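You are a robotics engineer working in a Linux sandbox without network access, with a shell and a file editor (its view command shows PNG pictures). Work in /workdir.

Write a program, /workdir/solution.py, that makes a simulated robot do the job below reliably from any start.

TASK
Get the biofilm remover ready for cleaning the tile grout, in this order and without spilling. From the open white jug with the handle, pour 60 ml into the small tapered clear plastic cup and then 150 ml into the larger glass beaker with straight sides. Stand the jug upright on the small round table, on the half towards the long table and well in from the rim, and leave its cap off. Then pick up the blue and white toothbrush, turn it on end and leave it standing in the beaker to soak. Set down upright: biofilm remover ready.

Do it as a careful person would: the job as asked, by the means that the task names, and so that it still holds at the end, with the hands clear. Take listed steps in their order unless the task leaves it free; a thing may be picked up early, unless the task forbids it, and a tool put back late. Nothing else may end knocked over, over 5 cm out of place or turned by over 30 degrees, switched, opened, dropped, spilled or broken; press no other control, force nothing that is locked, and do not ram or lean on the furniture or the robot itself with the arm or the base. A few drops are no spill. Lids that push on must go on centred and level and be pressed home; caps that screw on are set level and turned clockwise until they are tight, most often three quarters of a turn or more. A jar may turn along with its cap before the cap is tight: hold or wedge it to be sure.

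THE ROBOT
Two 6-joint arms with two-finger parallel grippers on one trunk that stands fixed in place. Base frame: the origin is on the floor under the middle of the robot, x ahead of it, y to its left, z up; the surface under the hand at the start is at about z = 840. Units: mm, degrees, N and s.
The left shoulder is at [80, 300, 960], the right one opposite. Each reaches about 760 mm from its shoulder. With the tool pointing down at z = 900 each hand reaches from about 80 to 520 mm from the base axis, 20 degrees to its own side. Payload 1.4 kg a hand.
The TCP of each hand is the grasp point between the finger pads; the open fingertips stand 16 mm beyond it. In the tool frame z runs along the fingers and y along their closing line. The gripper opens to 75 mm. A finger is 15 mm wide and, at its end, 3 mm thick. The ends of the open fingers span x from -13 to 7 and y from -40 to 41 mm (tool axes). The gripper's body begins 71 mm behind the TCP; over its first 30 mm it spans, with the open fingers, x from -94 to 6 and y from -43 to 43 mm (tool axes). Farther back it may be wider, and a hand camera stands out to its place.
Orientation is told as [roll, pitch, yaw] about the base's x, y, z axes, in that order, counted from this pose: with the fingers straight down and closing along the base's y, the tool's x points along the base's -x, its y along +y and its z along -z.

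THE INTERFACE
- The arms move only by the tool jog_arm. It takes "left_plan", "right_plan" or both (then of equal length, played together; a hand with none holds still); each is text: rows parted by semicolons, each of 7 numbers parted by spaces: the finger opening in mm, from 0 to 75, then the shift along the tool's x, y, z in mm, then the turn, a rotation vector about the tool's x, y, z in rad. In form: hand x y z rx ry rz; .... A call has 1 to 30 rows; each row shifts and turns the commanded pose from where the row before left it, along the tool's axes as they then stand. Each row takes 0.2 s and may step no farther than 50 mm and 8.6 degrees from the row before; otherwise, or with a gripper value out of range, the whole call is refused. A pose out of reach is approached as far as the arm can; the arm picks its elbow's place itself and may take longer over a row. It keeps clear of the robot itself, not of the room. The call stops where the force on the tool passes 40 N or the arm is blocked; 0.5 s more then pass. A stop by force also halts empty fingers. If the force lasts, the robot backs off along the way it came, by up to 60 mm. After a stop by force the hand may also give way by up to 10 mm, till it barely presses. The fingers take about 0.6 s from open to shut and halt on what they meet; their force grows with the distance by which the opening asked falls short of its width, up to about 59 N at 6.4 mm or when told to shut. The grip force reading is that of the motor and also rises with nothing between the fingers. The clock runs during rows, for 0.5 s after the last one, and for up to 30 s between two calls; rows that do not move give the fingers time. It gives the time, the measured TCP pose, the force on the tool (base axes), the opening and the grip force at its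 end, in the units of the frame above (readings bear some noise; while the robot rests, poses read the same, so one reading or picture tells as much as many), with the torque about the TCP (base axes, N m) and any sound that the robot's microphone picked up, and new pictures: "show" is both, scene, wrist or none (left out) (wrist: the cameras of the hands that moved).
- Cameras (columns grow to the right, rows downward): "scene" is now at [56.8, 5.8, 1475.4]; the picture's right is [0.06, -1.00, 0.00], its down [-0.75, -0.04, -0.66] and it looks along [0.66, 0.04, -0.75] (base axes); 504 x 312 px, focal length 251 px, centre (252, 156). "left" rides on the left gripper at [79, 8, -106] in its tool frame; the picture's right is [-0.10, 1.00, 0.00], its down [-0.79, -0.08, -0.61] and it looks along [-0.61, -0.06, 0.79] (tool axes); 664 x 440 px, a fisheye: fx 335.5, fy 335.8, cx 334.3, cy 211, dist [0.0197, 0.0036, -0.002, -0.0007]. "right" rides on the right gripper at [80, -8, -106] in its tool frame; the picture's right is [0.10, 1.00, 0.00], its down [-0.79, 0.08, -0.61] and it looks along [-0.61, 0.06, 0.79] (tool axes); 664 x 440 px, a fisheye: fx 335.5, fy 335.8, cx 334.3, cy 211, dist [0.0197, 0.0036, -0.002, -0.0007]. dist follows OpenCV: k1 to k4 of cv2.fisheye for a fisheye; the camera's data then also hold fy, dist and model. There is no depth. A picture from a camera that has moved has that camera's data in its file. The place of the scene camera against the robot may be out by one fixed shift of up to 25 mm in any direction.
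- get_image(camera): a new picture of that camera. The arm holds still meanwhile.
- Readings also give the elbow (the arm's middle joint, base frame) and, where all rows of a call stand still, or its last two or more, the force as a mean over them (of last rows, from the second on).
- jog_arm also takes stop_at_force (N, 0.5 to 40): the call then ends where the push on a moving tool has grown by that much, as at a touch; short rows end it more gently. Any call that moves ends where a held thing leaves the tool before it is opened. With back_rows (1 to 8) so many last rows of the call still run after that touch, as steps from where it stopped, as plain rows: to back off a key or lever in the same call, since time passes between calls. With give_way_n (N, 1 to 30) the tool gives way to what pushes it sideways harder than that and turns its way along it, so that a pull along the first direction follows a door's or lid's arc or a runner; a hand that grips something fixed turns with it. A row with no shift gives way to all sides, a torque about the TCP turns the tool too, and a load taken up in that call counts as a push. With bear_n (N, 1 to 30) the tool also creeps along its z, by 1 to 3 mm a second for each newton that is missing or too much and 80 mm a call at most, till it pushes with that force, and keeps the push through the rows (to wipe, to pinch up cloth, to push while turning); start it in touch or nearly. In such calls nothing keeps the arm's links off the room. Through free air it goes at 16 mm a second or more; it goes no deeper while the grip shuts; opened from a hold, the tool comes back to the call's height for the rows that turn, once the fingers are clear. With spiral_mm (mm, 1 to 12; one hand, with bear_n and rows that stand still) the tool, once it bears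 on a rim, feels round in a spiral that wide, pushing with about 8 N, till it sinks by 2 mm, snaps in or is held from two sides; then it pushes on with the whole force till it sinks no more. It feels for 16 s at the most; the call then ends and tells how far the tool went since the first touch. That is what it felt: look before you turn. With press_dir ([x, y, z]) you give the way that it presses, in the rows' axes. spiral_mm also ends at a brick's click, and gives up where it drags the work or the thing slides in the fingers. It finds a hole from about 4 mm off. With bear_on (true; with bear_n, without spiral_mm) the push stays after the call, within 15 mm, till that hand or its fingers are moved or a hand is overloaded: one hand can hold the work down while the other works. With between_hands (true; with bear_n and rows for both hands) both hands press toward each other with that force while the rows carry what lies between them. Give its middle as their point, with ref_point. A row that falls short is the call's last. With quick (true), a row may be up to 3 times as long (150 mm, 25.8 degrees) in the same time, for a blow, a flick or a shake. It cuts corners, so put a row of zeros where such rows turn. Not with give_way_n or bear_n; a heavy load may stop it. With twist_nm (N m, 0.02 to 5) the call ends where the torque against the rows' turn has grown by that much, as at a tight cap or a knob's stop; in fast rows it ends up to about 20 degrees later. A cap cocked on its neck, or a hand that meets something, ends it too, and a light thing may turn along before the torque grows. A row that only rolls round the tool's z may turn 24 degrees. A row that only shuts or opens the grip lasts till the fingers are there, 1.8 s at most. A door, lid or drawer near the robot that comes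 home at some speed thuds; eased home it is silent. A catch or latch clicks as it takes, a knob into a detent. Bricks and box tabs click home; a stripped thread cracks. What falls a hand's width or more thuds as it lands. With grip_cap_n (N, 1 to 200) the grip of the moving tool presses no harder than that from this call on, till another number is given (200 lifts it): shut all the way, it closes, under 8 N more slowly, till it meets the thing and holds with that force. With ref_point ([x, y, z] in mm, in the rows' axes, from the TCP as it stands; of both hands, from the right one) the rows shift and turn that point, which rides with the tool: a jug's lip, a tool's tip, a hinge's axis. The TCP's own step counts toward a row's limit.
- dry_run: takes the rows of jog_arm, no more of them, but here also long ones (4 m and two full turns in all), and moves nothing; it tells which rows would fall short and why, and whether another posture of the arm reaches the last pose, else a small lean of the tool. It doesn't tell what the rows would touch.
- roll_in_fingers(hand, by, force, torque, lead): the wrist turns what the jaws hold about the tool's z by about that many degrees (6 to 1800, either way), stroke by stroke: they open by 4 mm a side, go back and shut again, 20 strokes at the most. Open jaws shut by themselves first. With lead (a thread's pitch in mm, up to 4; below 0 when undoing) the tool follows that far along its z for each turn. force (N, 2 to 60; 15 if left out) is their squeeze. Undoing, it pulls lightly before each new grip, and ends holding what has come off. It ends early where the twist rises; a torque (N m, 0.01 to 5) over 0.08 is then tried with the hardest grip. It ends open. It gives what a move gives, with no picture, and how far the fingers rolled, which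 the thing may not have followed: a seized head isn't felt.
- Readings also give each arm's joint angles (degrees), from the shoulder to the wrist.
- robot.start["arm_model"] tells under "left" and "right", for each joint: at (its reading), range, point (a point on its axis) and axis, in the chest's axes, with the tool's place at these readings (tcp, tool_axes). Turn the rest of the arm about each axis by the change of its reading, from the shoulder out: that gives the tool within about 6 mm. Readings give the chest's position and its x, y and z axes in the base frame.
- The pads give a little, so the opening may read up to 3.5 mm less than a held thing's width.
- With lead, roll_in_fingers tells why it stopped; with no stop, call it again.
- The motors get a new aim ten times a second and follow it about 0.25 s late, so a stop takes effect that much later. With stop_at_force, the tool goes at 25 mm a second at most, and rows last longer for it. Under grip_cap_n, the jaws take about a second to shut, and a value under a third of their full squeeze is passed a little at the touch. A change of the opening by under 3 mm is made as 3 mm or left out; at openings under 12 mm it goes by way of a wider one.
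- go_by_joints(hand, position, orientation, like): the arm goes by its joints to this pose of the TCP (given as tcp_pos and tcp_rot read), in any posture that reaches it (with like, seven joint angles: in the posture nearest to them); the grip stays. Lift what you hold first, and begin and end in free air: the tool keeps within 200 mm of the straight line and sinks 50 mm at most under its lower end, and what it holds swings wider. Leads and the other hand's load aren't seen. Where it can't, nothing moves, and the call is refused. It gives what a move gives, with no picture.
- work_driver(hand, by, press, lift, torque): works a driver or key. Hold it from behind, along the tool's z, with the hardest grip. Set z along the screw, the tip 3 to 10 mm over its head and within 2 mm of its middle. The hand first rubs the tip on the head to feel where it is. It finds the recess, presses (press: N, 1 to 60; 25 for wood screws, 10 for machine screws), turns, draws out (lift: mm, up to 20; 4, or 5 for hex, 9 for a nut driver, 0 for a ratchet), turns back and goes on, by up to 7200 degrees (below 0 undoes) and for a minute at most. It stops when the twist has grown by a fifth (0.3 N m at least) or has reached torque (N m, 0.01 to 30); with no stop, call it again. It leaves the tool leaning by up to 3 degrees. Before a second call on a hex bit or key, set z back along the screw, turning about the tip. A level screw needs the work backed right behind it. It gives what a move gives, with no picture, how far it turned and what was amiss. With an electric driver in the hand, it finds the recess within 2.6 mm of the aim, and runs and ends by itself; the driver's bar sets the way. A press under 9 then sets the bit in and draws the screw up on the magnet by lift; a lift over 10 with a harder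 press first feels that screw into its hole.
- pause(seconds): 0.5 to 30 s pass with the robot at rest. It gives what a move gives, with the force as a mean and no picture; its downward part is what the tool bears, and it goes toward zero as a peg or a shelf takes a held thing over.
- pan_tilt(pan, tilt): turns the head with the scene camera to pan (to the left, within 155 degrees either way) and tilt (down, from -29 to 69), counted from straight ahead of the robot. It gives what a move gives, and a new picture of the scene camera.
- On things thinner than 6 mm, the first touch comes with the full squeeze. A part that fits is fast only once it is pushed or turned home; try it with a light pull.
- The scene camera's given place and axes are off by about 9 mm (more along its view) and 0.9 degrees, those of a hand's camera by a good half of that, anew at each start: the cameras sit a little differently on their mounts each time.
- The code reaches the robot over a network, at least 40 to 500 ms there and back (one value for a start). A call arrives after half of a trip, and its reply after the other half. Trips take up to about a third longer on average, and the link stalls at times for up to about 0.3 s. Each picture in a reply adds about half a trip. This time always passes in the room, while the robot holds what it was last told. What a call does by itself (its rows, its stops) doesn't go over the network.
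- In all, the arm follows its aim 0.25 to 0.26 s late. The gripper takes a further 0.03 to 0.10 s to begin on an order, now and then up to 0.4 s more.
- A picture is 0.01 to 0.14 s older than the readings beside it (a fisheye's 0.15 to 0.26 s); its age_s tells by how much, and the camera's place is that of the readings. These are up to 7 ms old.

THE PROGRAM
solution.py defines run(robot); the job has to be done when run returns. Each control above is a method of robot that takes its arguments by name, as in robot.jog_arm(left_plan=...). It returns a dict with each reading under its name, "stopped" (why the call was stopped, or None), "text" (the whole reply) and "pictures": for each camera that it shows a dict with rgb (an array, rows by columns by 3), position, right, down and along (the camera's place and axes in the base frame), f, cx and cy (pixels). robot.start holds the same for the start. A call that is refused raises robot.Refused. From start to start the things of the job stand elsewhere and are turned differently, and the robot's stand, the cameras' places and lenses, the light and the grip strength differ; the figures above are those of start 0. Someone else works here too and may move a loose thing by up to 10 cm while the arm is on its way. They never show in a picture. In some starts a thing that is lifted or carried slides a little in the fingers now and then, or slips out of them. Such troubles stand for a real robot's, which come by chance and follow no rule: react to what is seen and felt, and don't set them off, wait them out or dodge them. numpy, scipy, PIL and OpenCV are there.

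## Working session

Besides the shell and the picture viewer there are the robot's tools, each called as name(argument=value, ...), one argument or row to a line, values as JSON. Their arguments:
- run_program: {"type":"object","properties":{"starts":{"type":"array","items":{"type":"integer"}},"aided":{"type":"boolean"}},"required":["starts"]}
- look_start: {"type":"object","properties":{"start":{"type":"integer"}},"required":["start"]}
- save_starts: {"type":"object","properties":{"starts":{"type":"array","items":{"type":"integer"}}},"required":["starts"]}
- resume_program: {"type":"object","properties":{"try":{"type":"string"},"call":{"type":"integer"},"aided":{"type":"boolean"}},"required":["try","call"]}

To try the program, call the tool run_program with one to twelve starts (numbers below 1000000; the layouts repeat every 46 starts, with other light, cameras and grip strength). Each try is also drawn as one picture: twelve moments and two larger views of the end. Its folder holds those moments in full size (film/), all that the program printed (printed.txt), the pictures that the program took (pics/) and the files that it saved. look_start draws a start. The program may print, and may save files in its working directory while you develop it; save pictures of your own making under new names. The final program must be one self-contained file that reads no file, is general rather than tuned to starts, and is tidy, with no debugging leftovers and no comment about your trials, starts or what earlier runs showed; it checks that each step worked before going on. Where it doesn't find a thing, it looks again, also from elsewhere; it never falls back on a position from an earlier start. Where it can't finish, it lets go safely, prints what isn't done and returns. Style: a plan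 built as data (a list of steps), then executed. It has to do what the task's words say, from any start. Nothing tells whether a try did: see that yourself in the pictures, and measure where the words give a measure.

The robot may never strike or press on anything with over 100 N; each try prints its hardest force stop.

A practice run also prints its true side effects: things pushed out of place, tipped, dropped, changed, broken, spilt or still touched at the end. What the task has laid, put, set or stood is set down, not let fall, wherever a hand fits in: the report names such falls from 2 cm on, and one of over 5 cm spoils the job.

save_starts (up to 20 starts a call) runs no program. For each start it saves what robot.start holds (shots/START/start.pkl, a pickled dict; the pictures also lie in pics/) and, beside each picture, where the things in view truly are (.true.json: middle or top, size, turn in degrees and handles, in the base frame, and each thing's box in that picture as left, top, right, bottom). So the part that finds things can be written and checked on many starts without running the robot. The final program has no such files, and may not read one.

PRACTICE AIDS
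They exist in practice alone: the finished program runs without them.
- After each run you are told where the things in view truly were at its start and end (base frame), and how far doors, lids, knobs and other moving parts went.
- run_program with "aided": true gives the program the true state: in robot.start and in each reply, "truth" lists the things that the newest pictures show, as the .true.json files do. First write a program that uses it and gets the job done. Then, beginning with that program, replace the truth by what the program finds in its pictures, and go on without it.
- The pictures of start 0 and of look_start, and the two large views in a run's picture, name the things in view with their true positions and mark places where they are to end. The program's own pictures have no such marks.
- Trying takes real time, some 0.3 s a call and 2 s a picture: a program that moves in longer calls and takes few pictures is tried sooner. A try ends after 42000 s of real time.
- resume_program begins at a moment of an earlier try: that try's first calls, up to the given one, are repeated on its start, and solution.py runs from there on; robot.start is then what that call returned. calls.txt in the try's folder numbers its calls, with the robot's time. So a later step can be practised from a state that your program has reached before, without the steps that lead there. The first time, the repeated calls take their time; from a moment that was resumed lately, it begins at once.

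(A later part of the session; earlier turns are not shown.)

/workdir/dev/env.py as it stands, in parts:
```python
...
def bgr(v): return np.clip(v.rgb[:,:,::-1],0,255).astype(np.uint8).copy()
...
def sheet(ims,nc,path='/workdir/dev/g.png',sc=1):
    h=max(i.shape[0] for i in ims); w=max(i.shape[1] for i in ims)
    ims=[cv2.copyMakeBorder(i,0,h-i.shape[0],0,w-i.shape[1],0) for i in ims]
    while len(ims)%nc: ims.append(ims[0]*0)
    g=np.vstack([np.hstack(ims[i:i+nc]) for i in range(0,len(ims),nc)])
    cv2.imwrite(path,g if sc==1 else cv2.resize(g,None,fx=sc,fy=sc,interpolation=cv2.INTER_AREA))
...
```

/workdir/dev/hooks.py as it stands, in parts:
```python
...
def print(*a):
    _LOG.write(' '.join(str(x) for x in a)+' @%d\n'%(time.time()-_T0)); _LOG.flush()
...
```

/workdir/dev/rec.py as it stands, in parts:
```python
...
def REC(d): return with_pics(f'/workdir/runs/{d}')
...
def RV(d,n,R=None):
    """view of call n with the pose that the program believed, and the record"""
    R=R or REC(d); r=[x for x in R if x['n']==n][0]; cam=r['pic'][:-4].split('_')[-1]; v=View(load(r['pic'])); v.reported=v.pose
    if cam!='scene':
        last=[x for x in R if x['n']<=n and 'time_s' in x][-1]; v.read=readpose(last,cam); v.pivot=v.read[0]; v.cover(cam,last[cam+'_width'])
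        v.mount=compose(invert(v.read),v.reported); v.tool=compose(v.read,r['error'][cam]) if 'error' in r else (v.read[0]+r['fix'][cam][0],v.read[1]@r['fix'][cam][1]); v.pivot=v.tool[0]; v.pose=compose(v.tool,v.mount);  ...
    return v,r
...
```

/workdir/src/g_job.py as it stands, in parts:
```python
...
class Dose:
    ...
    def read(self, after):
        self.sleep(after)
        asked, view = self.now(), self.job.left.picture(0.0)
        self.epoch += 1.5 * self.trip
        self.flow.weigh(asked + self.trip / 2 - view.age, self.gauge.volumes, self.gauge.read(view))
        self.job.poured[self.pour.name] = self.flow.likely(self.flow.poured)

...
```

```bash
cd /workdir; cat src/b_geo.py src/c_vis.py src/f_arm.py
```

```text
# ---------------------------------------------------------------- shapes

def block(x, y, z, step=16.0):
    axes = [np.linspace(a, b, int(abs(b - a) / step) + 2) for a, b in (x, y, z)]
    return np.stack(np.meshgrid(*axes), -1).reshape(-1, 3)


def ring(radius, z, x=0.0, count=16):
    angle = (np.arange(count) + 0.5) * 2 * np.pi / count
    return np.c_[x + radius * np.cos(angle), radius * np.sin(angle), np.full(count, float(z))]


def rounded(inset, z, count=16):
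    """The jug's section, a rectangle with round corners, so far inside its full size."""
    corner = 15.0 - inset / 2
    points = ring(corner, z, count=count)
    return points + np.sign(points) * [63.5 - inset - corner, 31.7 - inset - corner, 0]


# The small table's frame lies in the middle of its oval top, with x towards the long table.
OVAL = np.array([345.0, 250.0])
LONG_TABLE_EDGE = 260.0


def inside(table, points):
    """About how far points lie within the small table's rim."""
    local = place(invert(table), points)[..., :2]
    size = np.linalg.norm(local / OVAL, axis=-1) + 1e-9
    return (1 - size) * size / (np.linalg.norm(local / OVAL ** 2, axis=-1) + 1e-12)


# The jug's frame stands in the middle of its foot, with x towards the spout.
NECK = np.array([39.4, 0.0, 196.0])
NECK_RADIUS = 17.9
JUG_BODY = np.vstack([rounded(0, z) for z in np.linspace(0, 135, 10)])
JUG_CLOUD = np.vstack([JUG_BODY] + [block((-32, 32), (y, y), (0, 135)) for y in (-32, 32)]
                      + [ring(r, z, NECK[0]) for r, z in ((23, 160), (NECK_RADIUS, 175), (NECK_RADIUS, 196))]
                      + [block((-60, 12), (-8, 8), (150, 190))])
JUG_MASS_CENTRE = np.array([0.0, 0.0, 55.0])
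JUG_FOOT = JUG_CLOUD[JUG_CLOUD[:, 2] == 0]
BRUSH_TIP = np.array([95.0, 0.0, 4.0])
BRUSH_CLOUD = np.c_[np.linspace(-95, 95, 12), np.zeros(12), np.full(12, 5.0)]
HAND_BODY = np.vstack([block((-94, 7), (-44, 44), (-101, -71), 24), block((-78, -10), (-34, 34), (-240, -101), 24),
                       block((7, 60), (-12, 12), (-118, -98), 24), block((60, 100), (-22, 22), (-126, -90), 24)])
WIDE_OPEN, NECK_OPENING, BRUSH_OPENING = 75.0, 52.0, 38.0


def hand_cloud(opening):
    """Points on the fingers, the gripper's body and its camera, in the tool's frame."""
    fingers = [[x, side * (opening / 2 + 3 + 19 * t), 16 - 87 * t] for t in np.linspace(0, 1, 7)
               for x in np.linspace(-13 - 81 * t, 7, 6) for side in (-1, 1)]
    return np.vstack([fingers, HAND_BODY])


HAND_CLOUD = hand_cloud(62.0)


def arm_cloud(hand, pose):
    """Points on the hand and around the forearm."""
    _, points, _ = chain(hand, joints(hand, pose)[0])
    line = np.vstack([np.linspace(points[2], points[3], 10), np.linspace(points[3], points[4], 3)])
    return np.vstack([place(pose, HAND_CLOUD)] + [line + 38 * way for way in np.r_[np.eye(3), -np.eye(3)]])


def lift(points, posts, beside, above):
    """How far points have to rise to be well above the table and the posts (x, y, radius, height) near them."""
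    below = np.zeros(len(points))
    for x, y, radius, height in posts:
        near = (points[:, 0] - x) ** 2 + (points[:, 1] - y) ** 2 < (radius + beside) ** 2
        below[near] = np.maximum(below[near], height)
    return np.max(TABLE + below + above - points[:, 2])


def room(points, posts):
    """Least distance of the points from the posts, sideways or above."""
    posts = np.reshape(posts, (-1, 4))
    beside = np.hypot(points[:, :1] - posts[:, 0], points[:, 1:2] - posts[:, 1]) - posts[:, 2]
    return np.min(np.maximum(beside, points[:, 2:] - TABLE - posts[:, 3]), initial=300.0)


def within(points, posts):
    """Whether each point lies in one of the posts."""
    posts, high = np.reshape(posts, (-1, 4)), points[..., 2:] - TABLE
    near = np.linalg.norm(points[..., None, :2] - posts[:, :2], axis=-1) < posts[:, 2]
    return np.any(near & (high > 0) & (high < posts[:, 3]), axis=-1)


def shifted(pose, by):
    return pose[0] + by, pose[1]


def backed(pose, distance):
    return shifted(pose, -distance * pose[1][:, 2])


def heading_of(pose):
    return bearing(pose[1][:, 0])


def flat_on_table(pose):
    return on_table(pose[0]), rz(heading_of(pose))


def radial(point):
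    """Azimuth of a point as seen from the right shoulder."""
    return bearing(point[:2] - ARM_BASE['right'][:2])


# ---------------------------------------------------------------- pictures

PLANK, PLANK_SKEW = 72.6, 18.6


def blur(image, sigma):
    return cv2.GaussianBlur(image, (0, 0), sigma)


def unit(vectors):
    return vectors / (np.linalg.norm(vectors, axis=-1, keepdims=True) + 1e-9)


def lookup(image, uv):
    """Image values at pixel positions of any shape; zero outside the picture."""
    flat = uv.reshape(-1, 2).astype(np.float32)
    rows = np.zeros(((len(flat) // 1024 + 1) * 1024, 2), np.float32)
    rows[:len(flat)] = flat
    values = cv2.remap(image, rows.reshape(-1, 1024, 2), None, cv2.INTER_LINEAR)
    return values.reshape(len(rows), -1)[:len(flat)].reshape(uv.shape[:-1] + image.shape[2:])


class View:
    """A picture with its camera. `pose` starts as the robot reports it and can be corrected from what is seen."""

    def __init__(self, picture):
        self.rgb = np.asarray(picture['rgb'], np.float32)
        axes = np.array([picture['right'], picture['down'], picture['along']], float).T
        self.pose = np.array(picture['position'], float), Rotation.from_matrix(axes).as_matrix()
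        self.pivot = self.pose[0]
        self.focal = np.array([picture['f'], picture.get('fy', picture['f'])])
        self.centre = np.array([picture['cx'], picture['cy']]) - 0.5
        self.lens = picture.get('dist') if picture.get('model') == 'fisheye' else None
        self.age = picture.get('age_s', 0.0)
        self.open = np.ones(self.rgb.shape[:2], np.float32)
        self.fields = {}

    def bend(self, angle):
        k, square = self.lens, angle * angle
        return angle * (1 + square * (k[0] + square * (k[1] + square * (k[2] + square * k[3]))))

    def pixels(self, local):
        """Pixel positions of points given in the camera's frame."""
        if self.lens is None:
            scale = 1 / np.maximum(local[..., 2:], 1.0)
        else:
            off = np.hypot(local[..., :1], local[..., 1:2]) + 1e-6
            scale = self.bend(np.minimum(np.arctan2(off, local[..., 2:]), 1.5)) / off
        return self.centre + self.focal * scale * local[..., :2]

    def project(self, points):
        return self.pixels((points - self.pose[0]) @ self.pose[1])

    def rays(self, uv):
        """Directions, in the camera's frame, of pixel positions."""
        flat = (uv - self.centre) / self.focal
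        off = np.linalg.norm(flat, axis=-1, keepdims=True) + 1e-9
        angle = np.arctan(off) if self.lens is None else off
        for _ in range(0 if self.lens is None else 3):
            angle = angle * off / self.bend(angle)
        return np.concatenate([flat / off * np.sin(angle), np.cos(angle)], -1)

    def ground(self, uv, height=0.0):
        """Where the rays through pixels meet a level plane; very far away for those that do not."""
        rays = self.rays(uv) @ self.pose[1].T
        return self.pose[0] + rays * (self.pose[0][2] - TABLE - height) / np.maximum(-rays[..., 2:], 1e-3)

    def field(self, name):
        if name not in self.fields:
            self.fields[name] = getattr(self, 'make_' + name)().astype(np.float32)
        return self.fields[name]

    def make_smooth(self):
        return blur(self.rgb, 0.7)

    def make_red(self):
        r, g, _ = cv2.split(self.field('smooth'))
        return np.clip(((r - g) / (r + g + 12) - 0.12) / 0.16, 0, 1)

    def make_blue(self):
        r, g, b = cv2.split(blur(self.rgb, 0.6))
        return np.clip((b - np.maximum(r, g)) / (b + r + 12) / 0.14, 0, 1)

    def make_yellow(self):
        r, g, b = cv2.split(blur(self.rgb, 0.6))
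        return np.clip(((g - b) / (g + b + 12) - 0.22) / 0.15, 0, 1) * (r > g)

    def make_green(self):
        r, g, b = cv2.split(blur(self.rgb, 0.6))
        return np.clip(((g - np.maximum(r, b)) / (g + r + 12) - 0.04) / 0.08, 0, 1)

    def make_pale(self):
        r, g, b = cv2.split(blur(self.rgb, 0.6))
        high, low = np.maximum(np.maximum(r, g), b), np.minimum(np.minimum(r, g), b)
        return np.clip((0.24 - (high - low) / (high + low + 12)) / 0.12, 0, 1) * np.clip(high / 25 - 1, 0, 1)

    def make_light(self):
        return np.log(self.rgb + 14)

    def make_edges(self):
        """Edge strength against the surroundings, with its direction as a doubled angle."""
        smooth = blur(self.field('light'), 0.7)
        gx, gy = (cv2.Scharr(smooth, -1, *order) / 32 for order in ((1, 0), (0, 1)))
        xx, yy, xy = ((a * b).mean(2) for a, b in ((gx, gx), (gy, gy), (gx, gy)))
        level = np.maximum(blur(xx + yy, 2.0) * 1.5, xx + yy) + 0.014 ** 2
        return np.dstack([xx - yy, 2 * xy]) / level[..., None] * self.open[..., None]

    def edges(self, sigma):
        if sigma not in self.fields:
            self.fields[sigma] = blur(self.field('edges'), sigma) * math.hypot(1.2, sigma) / 1.2
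        return self.fields[sigma]

    def cover(self, hand, opening):
        """Blinds the parts of a hand's picture that show its own gripper."""
        side = 1 if hand == 'left' else -1
        axes = np.array([[-0.10 * side, 1.0, 0.0], [-0.79, -0.08 * side, -0.61], [-0.61, -0.06 * side, 0.79]]).T
        inner = opening / 2 - 2
        parts = [block((-94, 10), (-66, 66), (-72, -66), 12)]
        parts += [np.array([[x, way * (inner + y), z] for x, y, z in
                            ((9, 0, 18), (-15, 0, 18), (9, 7, 18), (9, 0, -70), (9, 30, -70), (-94, 0, -70),
                             (-94, 30, -70))]) for way in (-1, 1)]
        for part in parts:
            self.blind(self.pixels((part - CAMERA_ON_TOOL[hand]) @ axes))

    def blind(self, uv):
        hull = cv2.convexHull(uv.astype(np.int32))
        cv2.fillConvexPoly(self.open, hull, 0.0)
        cv2.polylines(self.open, [hull], True, 0.0, 5)
        self.fields = {}


def refine(score, start, spread, rounds=8, count=160):
    """Climbs to the nearest peak of a score that takes many parameter sets at once."""
    random = np.random.default_rng(0)
    middle, shape = np.array(start, float), np.diag(np.square(np.array(spread, float)))
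    for _ in range(rounds):
        tries = middle + random.standard_normal((count, len(middle))) @ np.linalg.cholesky(shape).T
        best = tries[np.argsort(-score(tries))[:count // 8]]
        shape = 0.25 * shape + 0.75 * (best - middle).T @ (best - middle) / len(best)
        middle = best.mean(0)
    return middle, float(score(middle[None])[0])


def plank_marks(view):
    """Pixels on the dark gaps between red planks, and pixels a little further along each gap."""
    smooth = blur(view.field('light')[..., 0], 1.1)
    xx, yy, xy = (cv2.Sobel(smooth, -1, *order) / 4 for order in ((2, 0), (0, 2), (1, 1)))
    depth = (xx + yy) / 2 + np.hypot((xx - yy) / 2, xy)
    v, u = np.nonzero((depth > 0.018) & (view.open > 0))
    angle = 0.5 * np.arctan2(2 * xy[v, u], xx[v, u] - yy[v, u])
    uv, across = np.c_[u, v].astype(float), np.c_[np.cos(angle), np.sin(angle)]
    before, here, after = (lookup(depth, uv + k * across) for k in (-1, 0, 1))
    sides = [lookup(view.field('red'), uv + k * across) for k in (-5, 5)]
    keep = (here > before) & (here >= after) & (np.minimum(*sides) > 0.8)
    uv += across * np.clip(0.5 * (before - after) / (before - 2 * here + after - 1e-9), -1, 1)[:, None]
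    return uv[keep], (uv + 2 * across[:, ::-1] * [1, -1])[keep]


def plank_heading(view, table):
    """Azimuth of the small table's planks, from a camera whose pose is about right."""
    points = view.ground(plank_marks(view)[0])
    points = points[inside(table, points) > 10][:, :2]
    azimuths = bearing(table[1][:, 0]) + PLANK_SKEW + np.arange(-25, 25, 0.2)
    across = points @ np.array([np.sin(np.radians(azimuths)), -np.cos(np.radians(azimuths))])
    strength = [np.abs(np.exp(2j * np.pi * across / (PLANK * k)).sum(0)) for k in np.arange(0.94, 1.07, 0.01)]
    return float(azimuths[np.max(strength, axis=0).argmax()])


def plank_poses(view, table, doubt):
    """Poses of a camera under which the planks lie flat, evenly spaced and along their heading, and how well they do.

    `doubt` is how far, in degrees, the camera's pose may be out.
    """
    marks = [view.rays(uv) @ view.pose[1].T for uv in plank_marks(view)]
    eye, high = view.pose[0], view.pose[0][2] - TABLE
    along, across = (table[1] @ rz(PLANK_SKEW)).T[:2]
    spots = [ray * high / np.maximum(-ray[:, 2:], 1e-3) for ray in marks]
    keep = ((marks[0][:, 2] < -0.17) & (inside(table, eye + spots[0]) > -40)
            & (np.abs(unit(spots[1] - spots[0]) @ along) > 0.92))
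    rays = marks[0][keep]
    if len(rays) < 60:
        return []
    rays = rays[np.linspace(0, len(rays) - 1, min(len(rays), 240)).astype(int)]
    limits = np.array([doubt, doubt, doubt, 3.0 + doubt])

    def phases(sets):
        turned = np.einsum('nij,mj->nmi', turn(sets[:, :3]), rays)
        return (turned @ across) * (high + sets[:, 3:4]) / np.maximum(-turned[..., 2], 0.05) * 2 * np.pi / PLANK

    def score(sets):
        return np.abs(np.exp(1j * phases(sets)).mean(1)) - 0.01 * np.square(sets / limits).sum(1)

    def polish(guess):
        reach = high / -(rays @ turn(guess[:3]).T)[:, 2]
        pixel = np.maximum(reach / view.focal[0] * np.hypot(1, reach / high * np.abs(rays @ across)), 0.5)

        def misses(p):
            return np.angle(np.exp(1j * (phases(p[None])[0] - p[4]))) * PLANK / (2 * np.pi) / pixel

        def softened(p, scale):
            miss = misses(p) / scale
            return np.r_[scale * np.sign(miss) * np.sqrt(np.log1p(miss ** 2)), 1.5 * p[:4] / limits]

        fit = np.r_[guess, np.angle(np.exp(1j * phases(guess[None])).mean())]
        for scale in (2.0, 1.0):
            fit = least_squares(softened, fit, args=(scale,), max_nfev=25).x
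        good = np.abs(misses(fit)) < 1.5
        lines = np.round((phases(fit[None])[0] - fit[4])[good] / (2 * np.pi))
        return fit[:4], good.mean() * (np.sum(np.unique(lines, return_counts=True)[1] >= 8) >= 3)

    sets = np.random.default_rng(0).standard_normal((2500, 4)) * limits
    scores, found = score(sets), []
    for _ in range(4):
        best = sets[np.argmax(scores)]
        scores[np.linalg.norm((sets - best) / limits, axis=1) < 0.7] = -9
        fit, flat = polish(refine(score, best, limits / 3, 6, 80)[0])
        if flat > 0.5 and np.linalg.norm(fit / limits) < 4.5 and all(np.linalg.norm(fit - old) > 1.5 for old, _ in found):
            found.append((fit, flat))
    return [((np.r_[(view.pivot + turn(fit[:3]) @ (eye - view.pivot))[:2], eye[2] + fit[3]], turn(fit[:3]) @ view.pose[1]),
             flat) for fit, flat in sorted(found, key=lambda one: -one[1])]


# ---------------------------------------------------------------- the arms

class Dropped(Exception):
    """What the hand held has left it."""


class Arm:
    """One arm. `read` is the tool's pose as the motors tell it, `pose` the same corrected by the cameras."""

    def __init__(self, robot, hand):
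        self.robot, self.hand = robot, hand
        self.note(robot.start)
        self.command, self.opening = self.read, WIDE_OPEN
        self.offset, self.twist = np.zeros(3), np.eye(3)
        self.mount = compose(invert(self.read), View(robot.start['pictures'][hand]).pose)

    def note(self, reply):
        self.read = np.array(reply[self.hand + '_tcp_pos'], float), from_angles(*reply[self.hand + '_tcp_rot'])
        self.width, self.squeeze = reply[self.hand + '_width'], reply[self.hand + '_finger_force']
        self.time = reply['time_s']
        return reply

    @property
    def pose(self):
        return self.read[0] + self.offset, self.read[1] @ self.twist

    def as_read(self, pose):
        return pose[0] - self.offset, pose[1] @ self.twist.T

    def cloud(self):
        return arm_cloud(self.hand, self.pose)

    def picture(self, rest=0.4, fingers=True):
        """A view from the hand once it has rested, blind where its own gripper is, or only the gripper's body."""
        time.sleep(rest)
        view = View(self.robot.get_image(camera=self.hand)['pictures'][self.hand])
        view.cover(self.hand, self.width if fingers else 160)
        self.read = compose(view.pose, invert(self.mount))
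        view.pose, view.pivot = compose(self.pose, self.mount), self.pose[0]
        return view

    def correct(self, pose):
        self.offset, self.twist = pose[0] - self.read[0], self.read[1].T @ pose[1]

    def learn(self, view):
        """Takes over what a corrected picture tells about the tool's true pose."""
        self.correct(compose(view.pose, invert(self.mount)))
        self.offset[2] *= 0.6

    def play(self, commands, **options):
        """Sends commanded poses as rows; False if the arm was stopped on the way."""
        for first in range(0, len(commands), 30):
            rows = []
            for pose in commands[first:first + 30]:
                shift, rot = compose(invert(self.command), pose)
                rows.append('%.1f %.3f %.3f %.3f %.5f %.5f %.5f' % (self.opening, *shift, *np.radians(turn_of(rot))))
                self.command = pose
            stopped = self.note(self.robot.jog_arm(**{self.hand + '_plan': ';'.join(rows)}, **options))['stopped']
            if stopped:
                self.command = self.read
                if 'held thing left' in stopped:
                    raise Dropped()
                return False
        return True

    def follow(self, poses, step=36.0):
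        """Moves through poses by straight steps; False if the arm was stopped."""
        commands, last = [], self.command
        for pose in map(self.as_read, poses):
            count = int(max(np.linalg.norm(pose[0] - last[0]) / (1.3 * step),
                            np.linalg.norm(turn_of(last[1].T @ pose[1])) / 8)) + 1
            commands += [blend(last, pose, (k + 1) / count) for k in range(count)]
            last = pose
        return self.play(commands)

    def settle(self, pose, within=2.5):
        """Makes up for the way in which the soft joints leave the tool off a pose."""
        for _ in range(2):
            goal = self.as_read(pose)
            miss, askew = goal[0] - self.read[0], turn_of(goal[1] @ self.read[1].T)
            if np.linalg.norm(miss) < within or np.linalg.norm(miss) > 30 or np.linalg.norm(askew) > 7:
                return
            self.play([(self.command[0] + 0.9 * miss, turn(0.7 * askew) @ self.command[1])])

    def shift(self, poses, step=12.0):
        """Like follow, but keeps the allowance that the command has over the tool's present pose."""
        extra = self.command[0] - self.read[0]
        return self.follow([shifted(pose, extra) for pose in poses], step)

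    def grip(self, opening, **options):
        self.opening = opening
        self.play([self.command] * 3, **options)

    def jump(self, command, splits=3):
        """Goes by the joints, which a heavy load does not hinder; in halves where the whole way is refused."""
        try:
            reply = self.note(self.robot.go_by_joints(hand=self.hand, position=command[0].tolist(),
                                                      orientation=angles_of(command[1])))
        except self.robot.Refused:
            if not splits:
                return False
            halfway = chain(self.hand, (joints(self.hand, self.command)[0] + joints(self.hand, command)[0]) / 2)[0]
            return self.jump(halfway, splits - 1) and self.jump(command, splits - 1)
        self.command = self.read if reply['stopped'] else command
        return not reply['stopped']

    def wait(self, seconds):
        self.note(self.robot.pause(seconds=float(np.clip(seconds, 0.5, 30))))


class Load:
    """The jug in the right hand. The joints sag under it and stick, and are commanded so as to allow for both."""
    STICKING, MOST_TRAIL = np.array([0.25, 0.7, 0.35, 0.6, 0.3, 0.3]), np.array([1.2, 2.0, 1.5, 3.5, 2.5, 3.5])

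    def __init__(self, arm, grip):
        self.arm, self.grip, self.weight, self.borne, self.clear = arm, grip, 9.0, 0.0, 0.7
        self.trail = np.array([self.STICKING, -self.STICKING])

    @property
    def pose(self):
        return compose(self.arm.pose, invert(self.grip))

    def sag(self, q):
        return self.weight * give('right', q, place(invert(self.grip), JUG_MASS_CENTRE))

    def check(self):
        if self.arm.width < 45 or self.arm.squeeze < 10:
            raise Dropped()

    def move(self, jug, borne=1.0):
        """Brings the jug to a pose, with the arm bearing a share of its weight."""
        goal, now, last = (joints('right', pose)[0] for pose in
                           (self.arm.as_read(compose(jug, self.grip)), self.arm.read, self.arm.command))
        rising, moving = (goal > now).astype(int), np.abs(goal - now) > 0.2
        each = np.arange(6)
        slack = np.where(moving, self.trail[rising, each], now - last - self.borne * self.sag(now))
        command = np.clip(goal - borne * self.sag(goal) - slack * (borne == 1), JOINT_LOW, JOINT_HIGH)
        arrived = self.arm.jump(chain('right', command)[0])
        self.check()
        self.borne, then = borne, joints('right', self.arm.read)[0]
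        if arrived and borne == 1:
            change = np.where(moving, then - command - self.sag(then) - slack, 0.0)
            self.trail += 0.45 * change
            self.trail[rising, each] += 0.25 * change
            self.trail = np.clip(self.trail, -self.MOST_TRAIL, self.MOST_TRAIL)
        return arrived
```

```bash
cd /workdir; cat dev/hh.sh dev/lg.sh; cat dev/log1.py; cat dev/rec.py; cat dev/env.py; cat dev/dry.py; dev/hh.sh 027_start44 170 | head -70
```

```text
#!/bin/bash
# hh.sh RUN : headline log with call numbers
awk '{ if ($1 ~ /^[0-9]+$/) n=$1; if ($0 ~ /##|Stopped|ready|STOPPED|REFUSED/) print n, $0 }' /workdir/runs/$1/log.txt | sed -E 's/ cpu [0-9.]+//; s/ +\. [a-z_]+ / /; s/ @[0-9]+$//; s/\[ +/[/g; s/  +/ /g; s/## //; s/lip ahead.aside.z/lip/; s/true lip-vessel/at/; s/believed-true/err/; s/ trip [0-9.]+//' | cut -c1-${2:-140}
#!/bin/bash
# lg.sh RUN FROM TO : compact log between call numbers
awk -v a=$2 -v b=$3 '{ if ($1 ~ /^[0-9]+$/) n=$1; if (n>=a && n<=b) print }' /workdir/runs/$1/log.txt | sed -E 's/ cpu [0-9.]+//; s/ @[0-9]+$//; s/^ +//; s/jog_arm //; s/\/follow\/play//; s/\/play//; s/get_image \{.camera.: .([a-z]+).\}/IMG \1/; s/ F \[[^]]*\]//; s/\[ +/[/g; s/  +/ /g; s/level_by_planks/planks/' | grep -v "^load err" | cut -c1-${4:-150}
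# logging of perception against the truth (where aided)
_J=[]; _i4=Job.__init__
def _init4(s,robot): _i4(s,robot); _J.append(s)
Job.__init__=_init4
def _name(t): return [k for k,v in THINGS.items() if v is t][0]
def _err(name,pose):
    try: t=true_pose(_J[0].robot,name)
    except Exception: return ''
    return 'err %s %s'%((pose[0]-t[0])[:2],'' if THINGS[name].round else '%.0f'%wrap(heading_of(pose)-heading_of(t)))
def _wrap(name,say,owner=None):
    f=getattr(owner,name) if owner else globals()[name]
    def g(*a,**k):
        t=time.process_time(); r=f(*a,**k)
        try: print('      .',name,say(r,*a,**k),'cpu %.1f'%(time.process_time()-t))
        except Exception as e: print('      .',name,'log failed',repr(e))
        return r
    setattr(owner,name,g) if owner else globals().__setitem__(name,g)
_wrap('find_table',lambda r,v:'%s %.0f %.2f'%(r[0][0],heading_of(r[0]),r[1]))
_vi=View.__init__
def _vi2(s,p): _vi(s,p); s.reported=s.pose
View.__init__=_vi2
_wrap('register',lambda r,v,t,d:'%.2f %.2f turn %s shift %s'%(*r,turn_of(v.pose[1]@v.reported[1].T),v.pose[0]-v.reported[0]))
_wrap('misses',lambda r,s,v,n,l:'%s %s'%(n,'## MISSED' if r else False),Job)
_wrap('nudge',lambda r,v,t,p,d:'glimpse %.2f'%r[1] if isinstance(t,Glimpse) else '%s %.2f moved %s %s'%(_name(t),r[1],(r[0][0]-p[0])[:2],_err(_name(t),r[0])))
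_wrap('search',lambda r,v,t,*a:'%s %.2f %s'%(_name(t),r[1],_err(_name(t),r[0])))
_wrap('locate',lambda r,v,t,p,*a:'%s %.2f moved %s turn %s'%(_name(t),r[1],place(r[0],a[0])-place(p,a[0]),'' if t.round else turn_of(r[0][1]@p[1].T)))
_wrap('fuse',lambda r,s,d:'%s from %s'%(r,[x[0] for x in s]))
_wrap('find',lambda r,s,n,*a:'%s %s %s'%(n,r,_err(n,s.places[n]) if r else ''),Job)
_wrap('close_look',lambda r,s,*a:'%s offset %s'%(r,s.right.offset),Job)
_wrap('brush_stands',lambda r,s:r,Job)
def _lip(r,s,pour,*a):
    if not s.robot.truth: return '## LIP %s'%r
    t=true_jug(s.robot,s.load.pose[1]); b=s.load.pose; l=lip_on_jug(pour.side); v=true_pose(s.robot,pour.name)[0]
    return '## LIP %s true lip-vessel %s believed-true %s tilt %.1f true %.1f turn err %s'%(pour.name,place(t,l)-v,place(b,l)-s.places[pour.name][0]-place(t,l)+v,s.stance(pour.side).tilt,math.degrees(math.acos(t[1][2,2])),turn_of(b[1]@t[1].T))
_wrap('sight_lip',_lip,Job)
_wrap('prepare',lambda r,s,n:'## PLAN %s side %d heading %.0f lip z %.0f onset %.1f grip %s'%(n,r[0].side,r[0].heading,r[0].lip[2]-TABLE,r[0].onset,s.load.grip[0]),Job)
_att=Job.attempt
def _att2(s,step,args): print('##',step.__name__,args); return _att(s,step,args)
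Job.attempt=_att2
_ti=Trouble.__init__
def _ti2(s,*a): _ti(s,*a); print('## TROUBLE',*a)
Trouble.__init__=_ti2
def _di(s,*a): print('## DROPPED')
Dropped.__init__=_di
_wrap('see_load',lambda r,s,*a:'%s grip %s pivot %s'%(r,s.load.grip[0],turn_of(s.load.grip[1]@aim(0,0).T)),Job)
def _gone(r,s,v): return '%s %.3f'%(r,np.percentile((s.redness(v,s.foot)-s.stood).mean(0),75))+' ## GONE'*bool(r)
_wrap('is_gone',_gone,Gauge)
def _watch(r,s,name,busy):
    e=compose(s.left.pose,(CAMERA_ON_TOOL['left'],np.eye(3)))[0]-s.places[name][0]; s.tag=(name,'watch'); s.gauges=getattr(s,'gauges',[])+[r]
    return '## WATCH %s az %.0f dist %.0f high %.0f'%(name,bearing(e),np.hypot(*e[:2]),e[2])
_wrap('watch',_watch,Job)
def _read(r,s,after):
    f=s.flow; vol,fit=s.gauge.volumes,s.gauge.last; s.job.tag=(s.pour.name,f.tilt)
    _REC[-1].update(dose=dict(name=s.pour.name,when=f.time,tilts=list(f.tilts),trip=s.trip,poured=s.job.poured[s.pour.name],onset=s.pour.onset,m=s.pour.ml_a_degree,side=s.pour.side,vol=vol,fit=fit))
    return '## READ t %.2f tilt %.1f best %.0f (%.2f) poured %.1f [%.0f %.0f] stream %.1f onset %.1f k %.2f'%(f.time,f.tilt,vol[fit.argmax()],fit.max(),f.likely(f.poured),f.likely(f.poured,.1),f.likely(f.poured,.9),f.likely(f.stream(f.tilt,f.poured)),f.likely(f.onset),1000*f.likely(f.freeness))
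_gr=Gauge.read
def _gr2(s,*a): s.last=_gr(s,*a); return s.last
Gauge.read=_gr2
_wrap('read',_read,Dose)
def _tip(r,s,tilt):
    j=s.job; out='## TIP %.1f got %.1f trip %.2f'%(tilt,s.flow.tilt,s.trip)
    if j.robot.truth:
        t=true_jug(j.robot,j.load.pose[1]); d=place(t,lip_on_jug(s.pour.side))-true_pose(j.robot,s.pour.name)[0]
        out+=' true %.1f lip ahead/aside/z %s'%(math.degrees(math.acos(t[1][2,2])),d@rz(s.pour.heading+s.pour.side))
    return out
_wrap('tip',_tip,Dose)
exec(open('/workdir/dev/env.py').read())
TRUE=dict(jug='biofilm remover jug',beaker='lab beaker',cup='dosing cup',brush='toothbrush',cap='jug cap')
from cam import with_pics
def REC(d): return with_pics(f'/workdir/runs/{d}')
def rpy(r): return rz(r[2])@ry(r[1])@rx(r[0])@FINGERS_DOWN
def readpose(r,h): return np.array(r[h+'_tcp_pos']),rpy(r[h+'_tcp_rot'])
def tr(r,n):
    for t in r.get('truth') or []:
        if t['name']==TRUE.get(n,n): return t
def true_jug(t,R0):
    c=np.array(t['centre']); hv=np.array(t['handles'][0])-c
    def res(w):
        R=turn(w)@R0
        return np.r_[R@[-28.5,0,84]-hv,1.5*wrap(bearing(-R[:,0])-t['yaw']),1.5*(math.degrees(math.acos(min(1,R[2,2])))-t['tilt'])]
    R=turn(least_squares(res,np.zeros(3)+1e-2).x)@R0
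    return c-R@[0,0,98],R
def RV(d,n,R=None):
    """view of call n with the pose that the program believed, and the record"""
    R=R or REC(d); r=[x for x in R if x['n']==n][0]; cam=r['pic'][:-4].split('_')[-1]; v=View(load(r['pic'])); v.reported=v.pose
    if cam!='scene':
        last=[x for x in R if x['n']<=n and 'time_s' in x][-1]; v.read=readpose(last,cam); v.pivot=v.read[0]; v.cover(cam,last[cam+'_width'])
        v.mount=compose(invert(v.read),v.reported); v.tool=compose(v.read,r['error'][cam]) if 'error' in r else (v.read[0]+r['fix'][cam][0],v.read[1]@r['fix'][cam][1]); v.pivot=v.tool[0]; v.pose=compose(v.tool,v.mount); v.time=last['time_s']
    return v,r
def truths(R,n):
    T={}
    for x in R:
        if x['n']<=n:
            for t in x.get('truth') or []: T[t['name']]=t
    out={k:(on_table(T[v]['centre']),rz(T[v]['yaw']+180*(k=='jug'))) for k,v in TRUE.items() if v in T}
    if 'pail handle' in T: out['pail']=(on_table(T['pail handle']['pivot']),rz(0))
    return out
def show(im,v,thing,pose,col=(0,255,0),sc=1,r=.7):
    eye=place(invert(pose),v.pose[0]); o=thing.outline(eye)
    if len(o): dots(im,v.project(place(pose,o[:,:3])),col,sc,r)
    else: dots(im,v.project(place(pose,thing.marks(eye)[0][1])),col,sc,r)
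def crop(im,uv,w=100,h=None):
    h=h or w; u,v=np.clip(uv,[w,h],[im.shape[1]-w,im.shape[0]-h]).astype(int); return im[v-h:v+h,u-w:u+w].copy()
import sys,glob,time,json,pickle,os; sys.path.insert(0,'/workdir/dev')
exec(''.join(open(f).read() for f in sorted(glob.glob('/workdir/src/[a-f]_*.py'))))
from cam import load; from lay import layout
def V(path,opening=75):
    v=View(load(path))
    for h in ('left','right'):
        if path.endswith(h+'.png'): v.cover(h,opening)
    return v
def bgr(v): return np.clip(v.rgb[:,:,::-1],0,255).astype(np.uint8).copy()
def dots(im,uv,col=(0,255,0),sc=1,r=1):
    for p in np.reshape(uv,(-1,2)):
        if np.abs(p).max()<5000: cv2.circle(im,(int((p[0]+.5)*sc*16),int((p[1]+.5)*sc*16)),int(r*16),col,-1,cv2.LINE_AA,4)
def sheet(ims,nc,path='/workdir/dev/g.png',sc=1):
    h=max(i.shape[0] for i in ims); w=max(i.shape[1] for i in ims)
    ims=[cv2.copyMakeBorder(i,0,h-i.shape[0],0,w-i.shape[1],0) for i in ims]
    while len(ims)%nc: ims.append(ims[0]*0)
    g=np.vstack([np.hstack(ims[i:i+nc]) for i in range(0,len(ims),nc)])
    cv2.imwrite(path,g if sc==1 else cv2.resize(g,None,fx=sc,fy=sc,interpolation=cv2.INTER_AREA))
np.set_printoptions(precision=1,suppress=True,linewidth=170)
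# no pouring: tilts are kept at 50 degrees or less
Job.dose=lambda s,pour,gauge,amount: s.poured.update({pour.name:amount})
_br=Job.bring
def _br2(s,stance):
    if stance.tilt>50: stance=s._pour.at(50.0)
    _br(s,stance)
Job.bring=_br2
_pr=Job.prepare
def _pr2(s,name): r=_pr(s,name); s._pour=r[0]; return r
Job.prepare=_pr2
 survey ()
10 take_jug ()
77 pour ('cup', 60.0)
80 WATCH cup az 123 dist 315 high 170
80 PLAN cup side 75 heading -2 lip z 133 onset 71.0 grip [-15.9 2. 133.3]
93 LIP cup at [11.9 -4.4 185.7] err [-1.1 -0.1 -0.6] tilt 45.9 true 46.7 turn err [0.6 -0.9 1. ]
96 LIP cup at [1.6 3. 157.7] err [-0.2 0.1 0.8] tilt 45.7 true 46.2 turn err [0.6 0.2 -0.1]
99 LIP cup at [0.7 0.5 159.5] err [-1.2 0.2 0.8] tilt 60.4 true 60.9 turn err [0.4 -0.4 0.3]
105 TIP 64.3 got 65.2 true 66.1 lip [-0.1 0.2 133.9]
106 READ t 180.01 tilt 65.2 best 0 (1.16) poured 0.0 [0 0] stream 0.0 onset 70.9 k 1.14
107 TIP 69.2 got 69.6 true 70.0 lip [3.8 0.5 130.5]
108 READ t 181.71 tilt 69.6 best 2 (0.74) poured 1.0 [0 3] stream 4.7 onset 67.4 k 1.18
109 TIP 71.2 got 71.0 true 72.1 lip [2.4 0.2 131.1]
110 READ t 183.21 tilt 71.0 best 3 (0.89) poured 3.8 [1 10] stream 6.0 onset 68.3 k 1.10
111 TIP 72.5 got 73.3 true 74.1 lip [3.7 1.5 121.9]
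112 READ t 184.71 tilt 73.3 best 28 (1.01) poured 24.6 [15 32] stream 22.6 onset 67.8 k 1.20
113 READ t 185.19 tilt 73.3 best 25 (0.69) poured 25.8 [22 35] stream 16.5 onset 68.1 k 1.10
114 READ t 185.65 tilt 73.3 best 31 (0.61) poured 31.9 [29 35] stream 14.1 onset 68.2 k 1.07
115 READ t 186.08 tilt 73.3 best 31 (0.75) poured 35.4 [32 39] stream 12.0 onset 68.3 k 1.06
116 READ t 186.55 tilt 73.3 best 37 (0.65) poured 38.5 [35 42] stream 10.3 onset 68.4 k 1.04
117 READ t 187.01 tilt 73.3 best 38 (0.63) poured 40.3 [38 44] stream 9.2 onset 68.5 k 1.04
118 READ t 187.43 tilt 73.3 best 41 (0.75) poured 42.9 [41 46] stream 8.3 onset 68.5 k 1.06
119 READ t 187.89 tilt 73.3 best 44 (0.59) poured 45.4 [43 47] stream 7.4 onset 68.5 k 1.07
120 READ t 188.33 tilt 73.3 best 43 (0.59) poured 47.2 [45 50] stream 6.8 onset 68.5 k 1.08
121 READ t 188.79 tilt 73.3 best 45 (0.78) poured 49.1 [47 52] stream 6.2 onset 68.7 k 1.10
122 READ t 189.25 tilt 73.3 best 51 (0.67) poured 51.3 [49 54] stream 5.7 onset 68.7 k 1.10
123 TIP 63.3 got 62.9 true 64.2 lip [3.5 -0.9 152.5]
124 READ t 190.54 tilt 62.9 best 57 (0.43) poured 53.8 [52 56] stream 0.0 onset 68.7 k 1.09
125 READ t 191.29 tilt 62.9 best 57 (0.41) poured 55.0 [53 57] stream 0.0 onset 68.7 k 1.09
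126 READ t 192.07 tilt 62.9 best 57 (0.44) poured 55.7 [54 58] stream 0.0 onset 68.8 k 1.09
127 TIP 66.9 got 66.0 true 66.2 lip [1.4 -1.4 150.2]
128 READ t 193.20 tilt 66.0 best 57 (0.46) poured 55.9 [54 58] stream 0.0 onset 68.8 k 1.10
129 TIP 70.0 got 70.1 true 71.2 lip [3.7 1.6 131.6]
130 READ t 194.71 tilt 70.1 best 57 (0.43) poured 56.3 [54 58] stream 0.0 onset 68.8 k 1.10
131 TIP 73.4 got 73.7 true 74.1 lip [3.7 1.5 124.9]
132 TIP 63.7 got 63.9 true 65.2 lip [4.2 -1.5 139.6]
133 READ t 197.92 tilt 63.9 best 65 (0.57) poured 63.2 [61 65] stream 0.0 onset 68.8 k 1.09
134 READ t 198.71 tilt 63.9 best 65 (0.57) poured 63.5 [62 65] stream 0.0 onset 68.8 k 1.08
135 READ t 199.46 tilt 63.9 best 64 (0.58) poured 63.5 [62 65] stream 0.0 onset 68.8 k 1.12
145 pour ('beaker', 150.0)
148 WATCH beaker az 104 dist 215 high 116
148 PLAN beaker side 90 heading 18 lip z 121 onset 78.4 grip [-13.3 0.8 137.8]
159 LIP beaker at [-0.2 -0.2 190.8] err [1.1 1.8 -1.2] tilt 45.1 true 44.2 turn err [-0.8 -0.4 -0.4]
162 LIP beaker at [-1.2 1.3 192.8] err [-0.6 1.5 -0. ] tilt 44.8 true 44.0 turn err [-0.4 -1.5 -0.5]
165 LIP beaker at [-1.5 -1. 134.7] err [-0.7 3. 1.6] tilt 66.5 true 66.1 turn err [0.4 -2.3 -0.9]
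171 TIP 70.4 got 70.3 true 70.0 lip [-3.6 -0.2 121.6]
172 READ t 234.40 tilt 70.3 best 0 (1.09) poured 0.0 [0 0] stream 0.0 onset 76.9 k 1.14
173 TIP 74.3 got 74.1 true 74.0 lip [-4.5 0.1 119.7]
174 READ t 235.81 tilt 74.1 best 0 (1.09) poured 0.0 [0 0] stream 0.0 onset 77.0 k 1.14
175 TIP 78.1 got 78.4 true 78.1 lip [-6.4 -0.1 118. ]
176 READ t 237.21 tilt 78.4 best 3 (0.88) poured 2.5 [0 6] stream 10.3 onset 75.0 k 1.16
177 READ t 237.77 tilt 78.4 best 3 (0.95) poured 5.6 [2 11] stream 6.6 onset 75.5 k 1.10
178 TIP 81.2 got 81.6 true 81.1 lip [-6.4 -0.1 117.6]
179 READ t 238.91 tilt 81.6 best 53 (1.05) poured 33.3 [15 52] stream 37.0 onset 74.6 k 1.25
180 READ t 239.45 tilt 81.6 best 45 (1.09) poured 43.6 [31 58] stream 26.8 onset 74.8 k 1.19
181 TIP 82.6 got 82.8 true 83.1 lip [-5.9 -1.3 123.9]
182 READ t 240.71 tilt 82.8 best 65 (0.82) poured 67.3 [59 77] stream 26.2 onset 75.0 k 1.14
183 READ t 241.26 tilt 82.8 best 69 (0.62) poured 73.2 [67 83] stream 20.4 onset 75.0 k 1.10
184 TIP 84.1 got 84.1 true 84.0 lip [-6. -1.2 125. ]
185 READ t 242.50 tilt 84.1 best 113 (0.88) poured 107.4 [95 115] stream 25.6 onset 75.1 k 1.13
186 READ t 243.06 tilt 84.1 best 110 (0.53) poured 112.2 [106 123] stream 20.5 onset 75.1 k 1.12
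187 READ t 243.59 tilt 84.1 best 118 (0.59) poured 119.8 [116 125] stream 17.4 onset 75.1 k 1.11
188 READ t 244.13 tilt 84.1 best 123 (0.54) poured 126.6 [123 131] stream 14.8 onset 75.1 k 1.12
189 TIP 74.1 got 74.4 true 74.0 lip [-3.6 0.1 131.7]
190 READ t 246.20 tilt 74.4 best 148 (0.39) poured 142.9 [137 148] stream 0.0 onset 75.1 k 1.05
191 READ t 247.04 tilt 74.4 best 148 (0.27) poured 145.8 [141 149] stream 0.0 onset 75.1 k 1.03
192 READ t 247.87 tilt 74.4 best 148 (0.33) poured 146.4 [143 150] stream 0.0 onset 75.1 k 1.04
202 stand_jug ()
217 take_brush ()
223 TROUBLE the toothbrush is out of reach
```

```bash
cd /workdir; dev/lg.sh 027_start44 0 11 170 | grep -v "^[0-9]* .*travel" | head -60; echo ......; dev/lg.sh 027_start44 217 224 170 | grep -v travel | head -40
```

```text
## survey ()
1 t=1.5 left survey [345.4, 300.6, 1011.3] w 75.0 
3 t=4.2 right survey [346.7, -300.5, 1011.2] w 75.0 
5 t=7.9 pan_tilt right _att2/attempt/survey [251.2, -521.5, 1027.3] w 75.0 
. find_table [681.7 -247.9 840. ] 45 0.63
. search pail 0.74 err [-9.5 -4.7] 
. find pail True err [-9.5 -4.7] 
. search jug 0.84 err [-8.9 -5.6] 1
. find jug True err [-8.9 -5.6] 1
. search brush 0.77 err [24.4 -501.1] -91
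. find brush True err [24.4 -501.1] -91
. search cap 0.55 err [-22.1 -2.1] 
. find cap True err [-22.1 -2.1] 
7 IMG left survey/look_at/look/picture
. register 0.93 1.10 turn [-0.2 -1. -1. ] shift [-9.9 -1.3 2.2]
. nudge jug 0.71 moved [-0.2 0.7] err [-9.1 -4.9] -3
. nudge brush 0.10 moved [-5.6 17. ] err [18.8 -484.1] -97
9 IMG left survey/look_at/look/picture
. register 1.00 1.44 turn [-0.6 -1.2 -1.1] shift [-13. -3.3 -1.9]
. nudge jug 0.76 moved [-0.8 0.1] err [-9.8 -5. ] -1
. nudge brush 0.48 moved [16.3 12.5] err [40.7 -488.6] -93
. nudge cap 0.51 moved [-3.4 11.6] err [-25.6 9.4] 
. search beaker 0.36 err [-9.2 -3.1] 
. find beaker True err [-9.2 -3.1] 
. search cup 0.36 err [-9.3 -6.5] 
. find cup True err [-9.3 -6.5] 
## take_jug ()
......
217 IMG right see/look_at/look/picture
. register 0.99 1.39 turn [0.4 0.2 -0.7] shift [-6.8 1.9 6.3]
. nudge beaker 0.34 moved [-2. 9.8] err [-1.5 8. ] 
. nudge jug 0.93 moved [-0.1 -1.9] err [-1.9 1.2] -1
. search jug 0.93 err [3.9 0.3] -1
. nudge jug 0.93 moved [-0.1 -0.8] err [3.9 0.3] -0
. find jug True err [3.9 0.3] -0
## take_brush ()
219 IMG right see/look_at/look/picture
. register 0.98 0.84 turn [0.8 0.2 -0.8] shift [-4.5 -5.3 8.9]
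. nudge brush 0.01 moved [0.7 -4.4] err [35.4 -509.8] -96
. nudge cap 0.56 moved [0.4 -7.1] err [-5. -3.5] 
. search brush 0.26 err [-56. -423.6] -65
. nudge brush 0.01 moved [0.4 -3.8] err [40.5 -503.8] -96
. find brush False 
221 IMG right see/look_at/look/picture
. register 1.00 0.22 turn [-0.1 -0.1 -1.2] shift [1.8 1.5 6.9]
. search brush 0.54 err [81.1 -505.4] -93
. nudge brush 0.19 moved [18.2 12.2] err [58.3 -487.8] -88
. find brush False 
223 IMG right see/look_at/look/picture
. register 0.94 1.05 turn [0.8 0.1 -0.9] shift [12.4 18.9 5.9]
. nudge brush 0.08 moved [0.2 -2.4] err [40.3 -502.4] -92
. nudge cap 0.52 moved [-2.4 -8.5] err [-2.2 -3.7] 
. nudge jug 0.82 moved [6.6 8. ] err [15.8 13.9] 1
. search brush 0.71 err [284.8 56. ] -179
. find brush True err [284.8 56. ] -179
## TROUBLE the toothbrush is out of reach
```

```bash
cd /workdir; cat > /tmp/a.py <<'E'
exec(open('/workdir/dev/rec.py').read())
d='027_start44'; R=REC(d)
ims=[]
for r in R[:12]:
    if r.get('pic'):
        v,_=RV(d,r['n'],R); im=bgr(v); print(r['n'],r['pic'][-20:])
        if 'scene' in r['pic']: im=cv2.resize(im,(664,411),interpolation=cv2.INTER_CUBIC)
        ims.append(im)
sheet(ims,2)
E
python3 /tmp/a.py
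```

```text
5 4/pics/006_scene.png
7 44/pics/009_left.png
9 44/pics/011_left.png
12 4/pics/016_right.png
```

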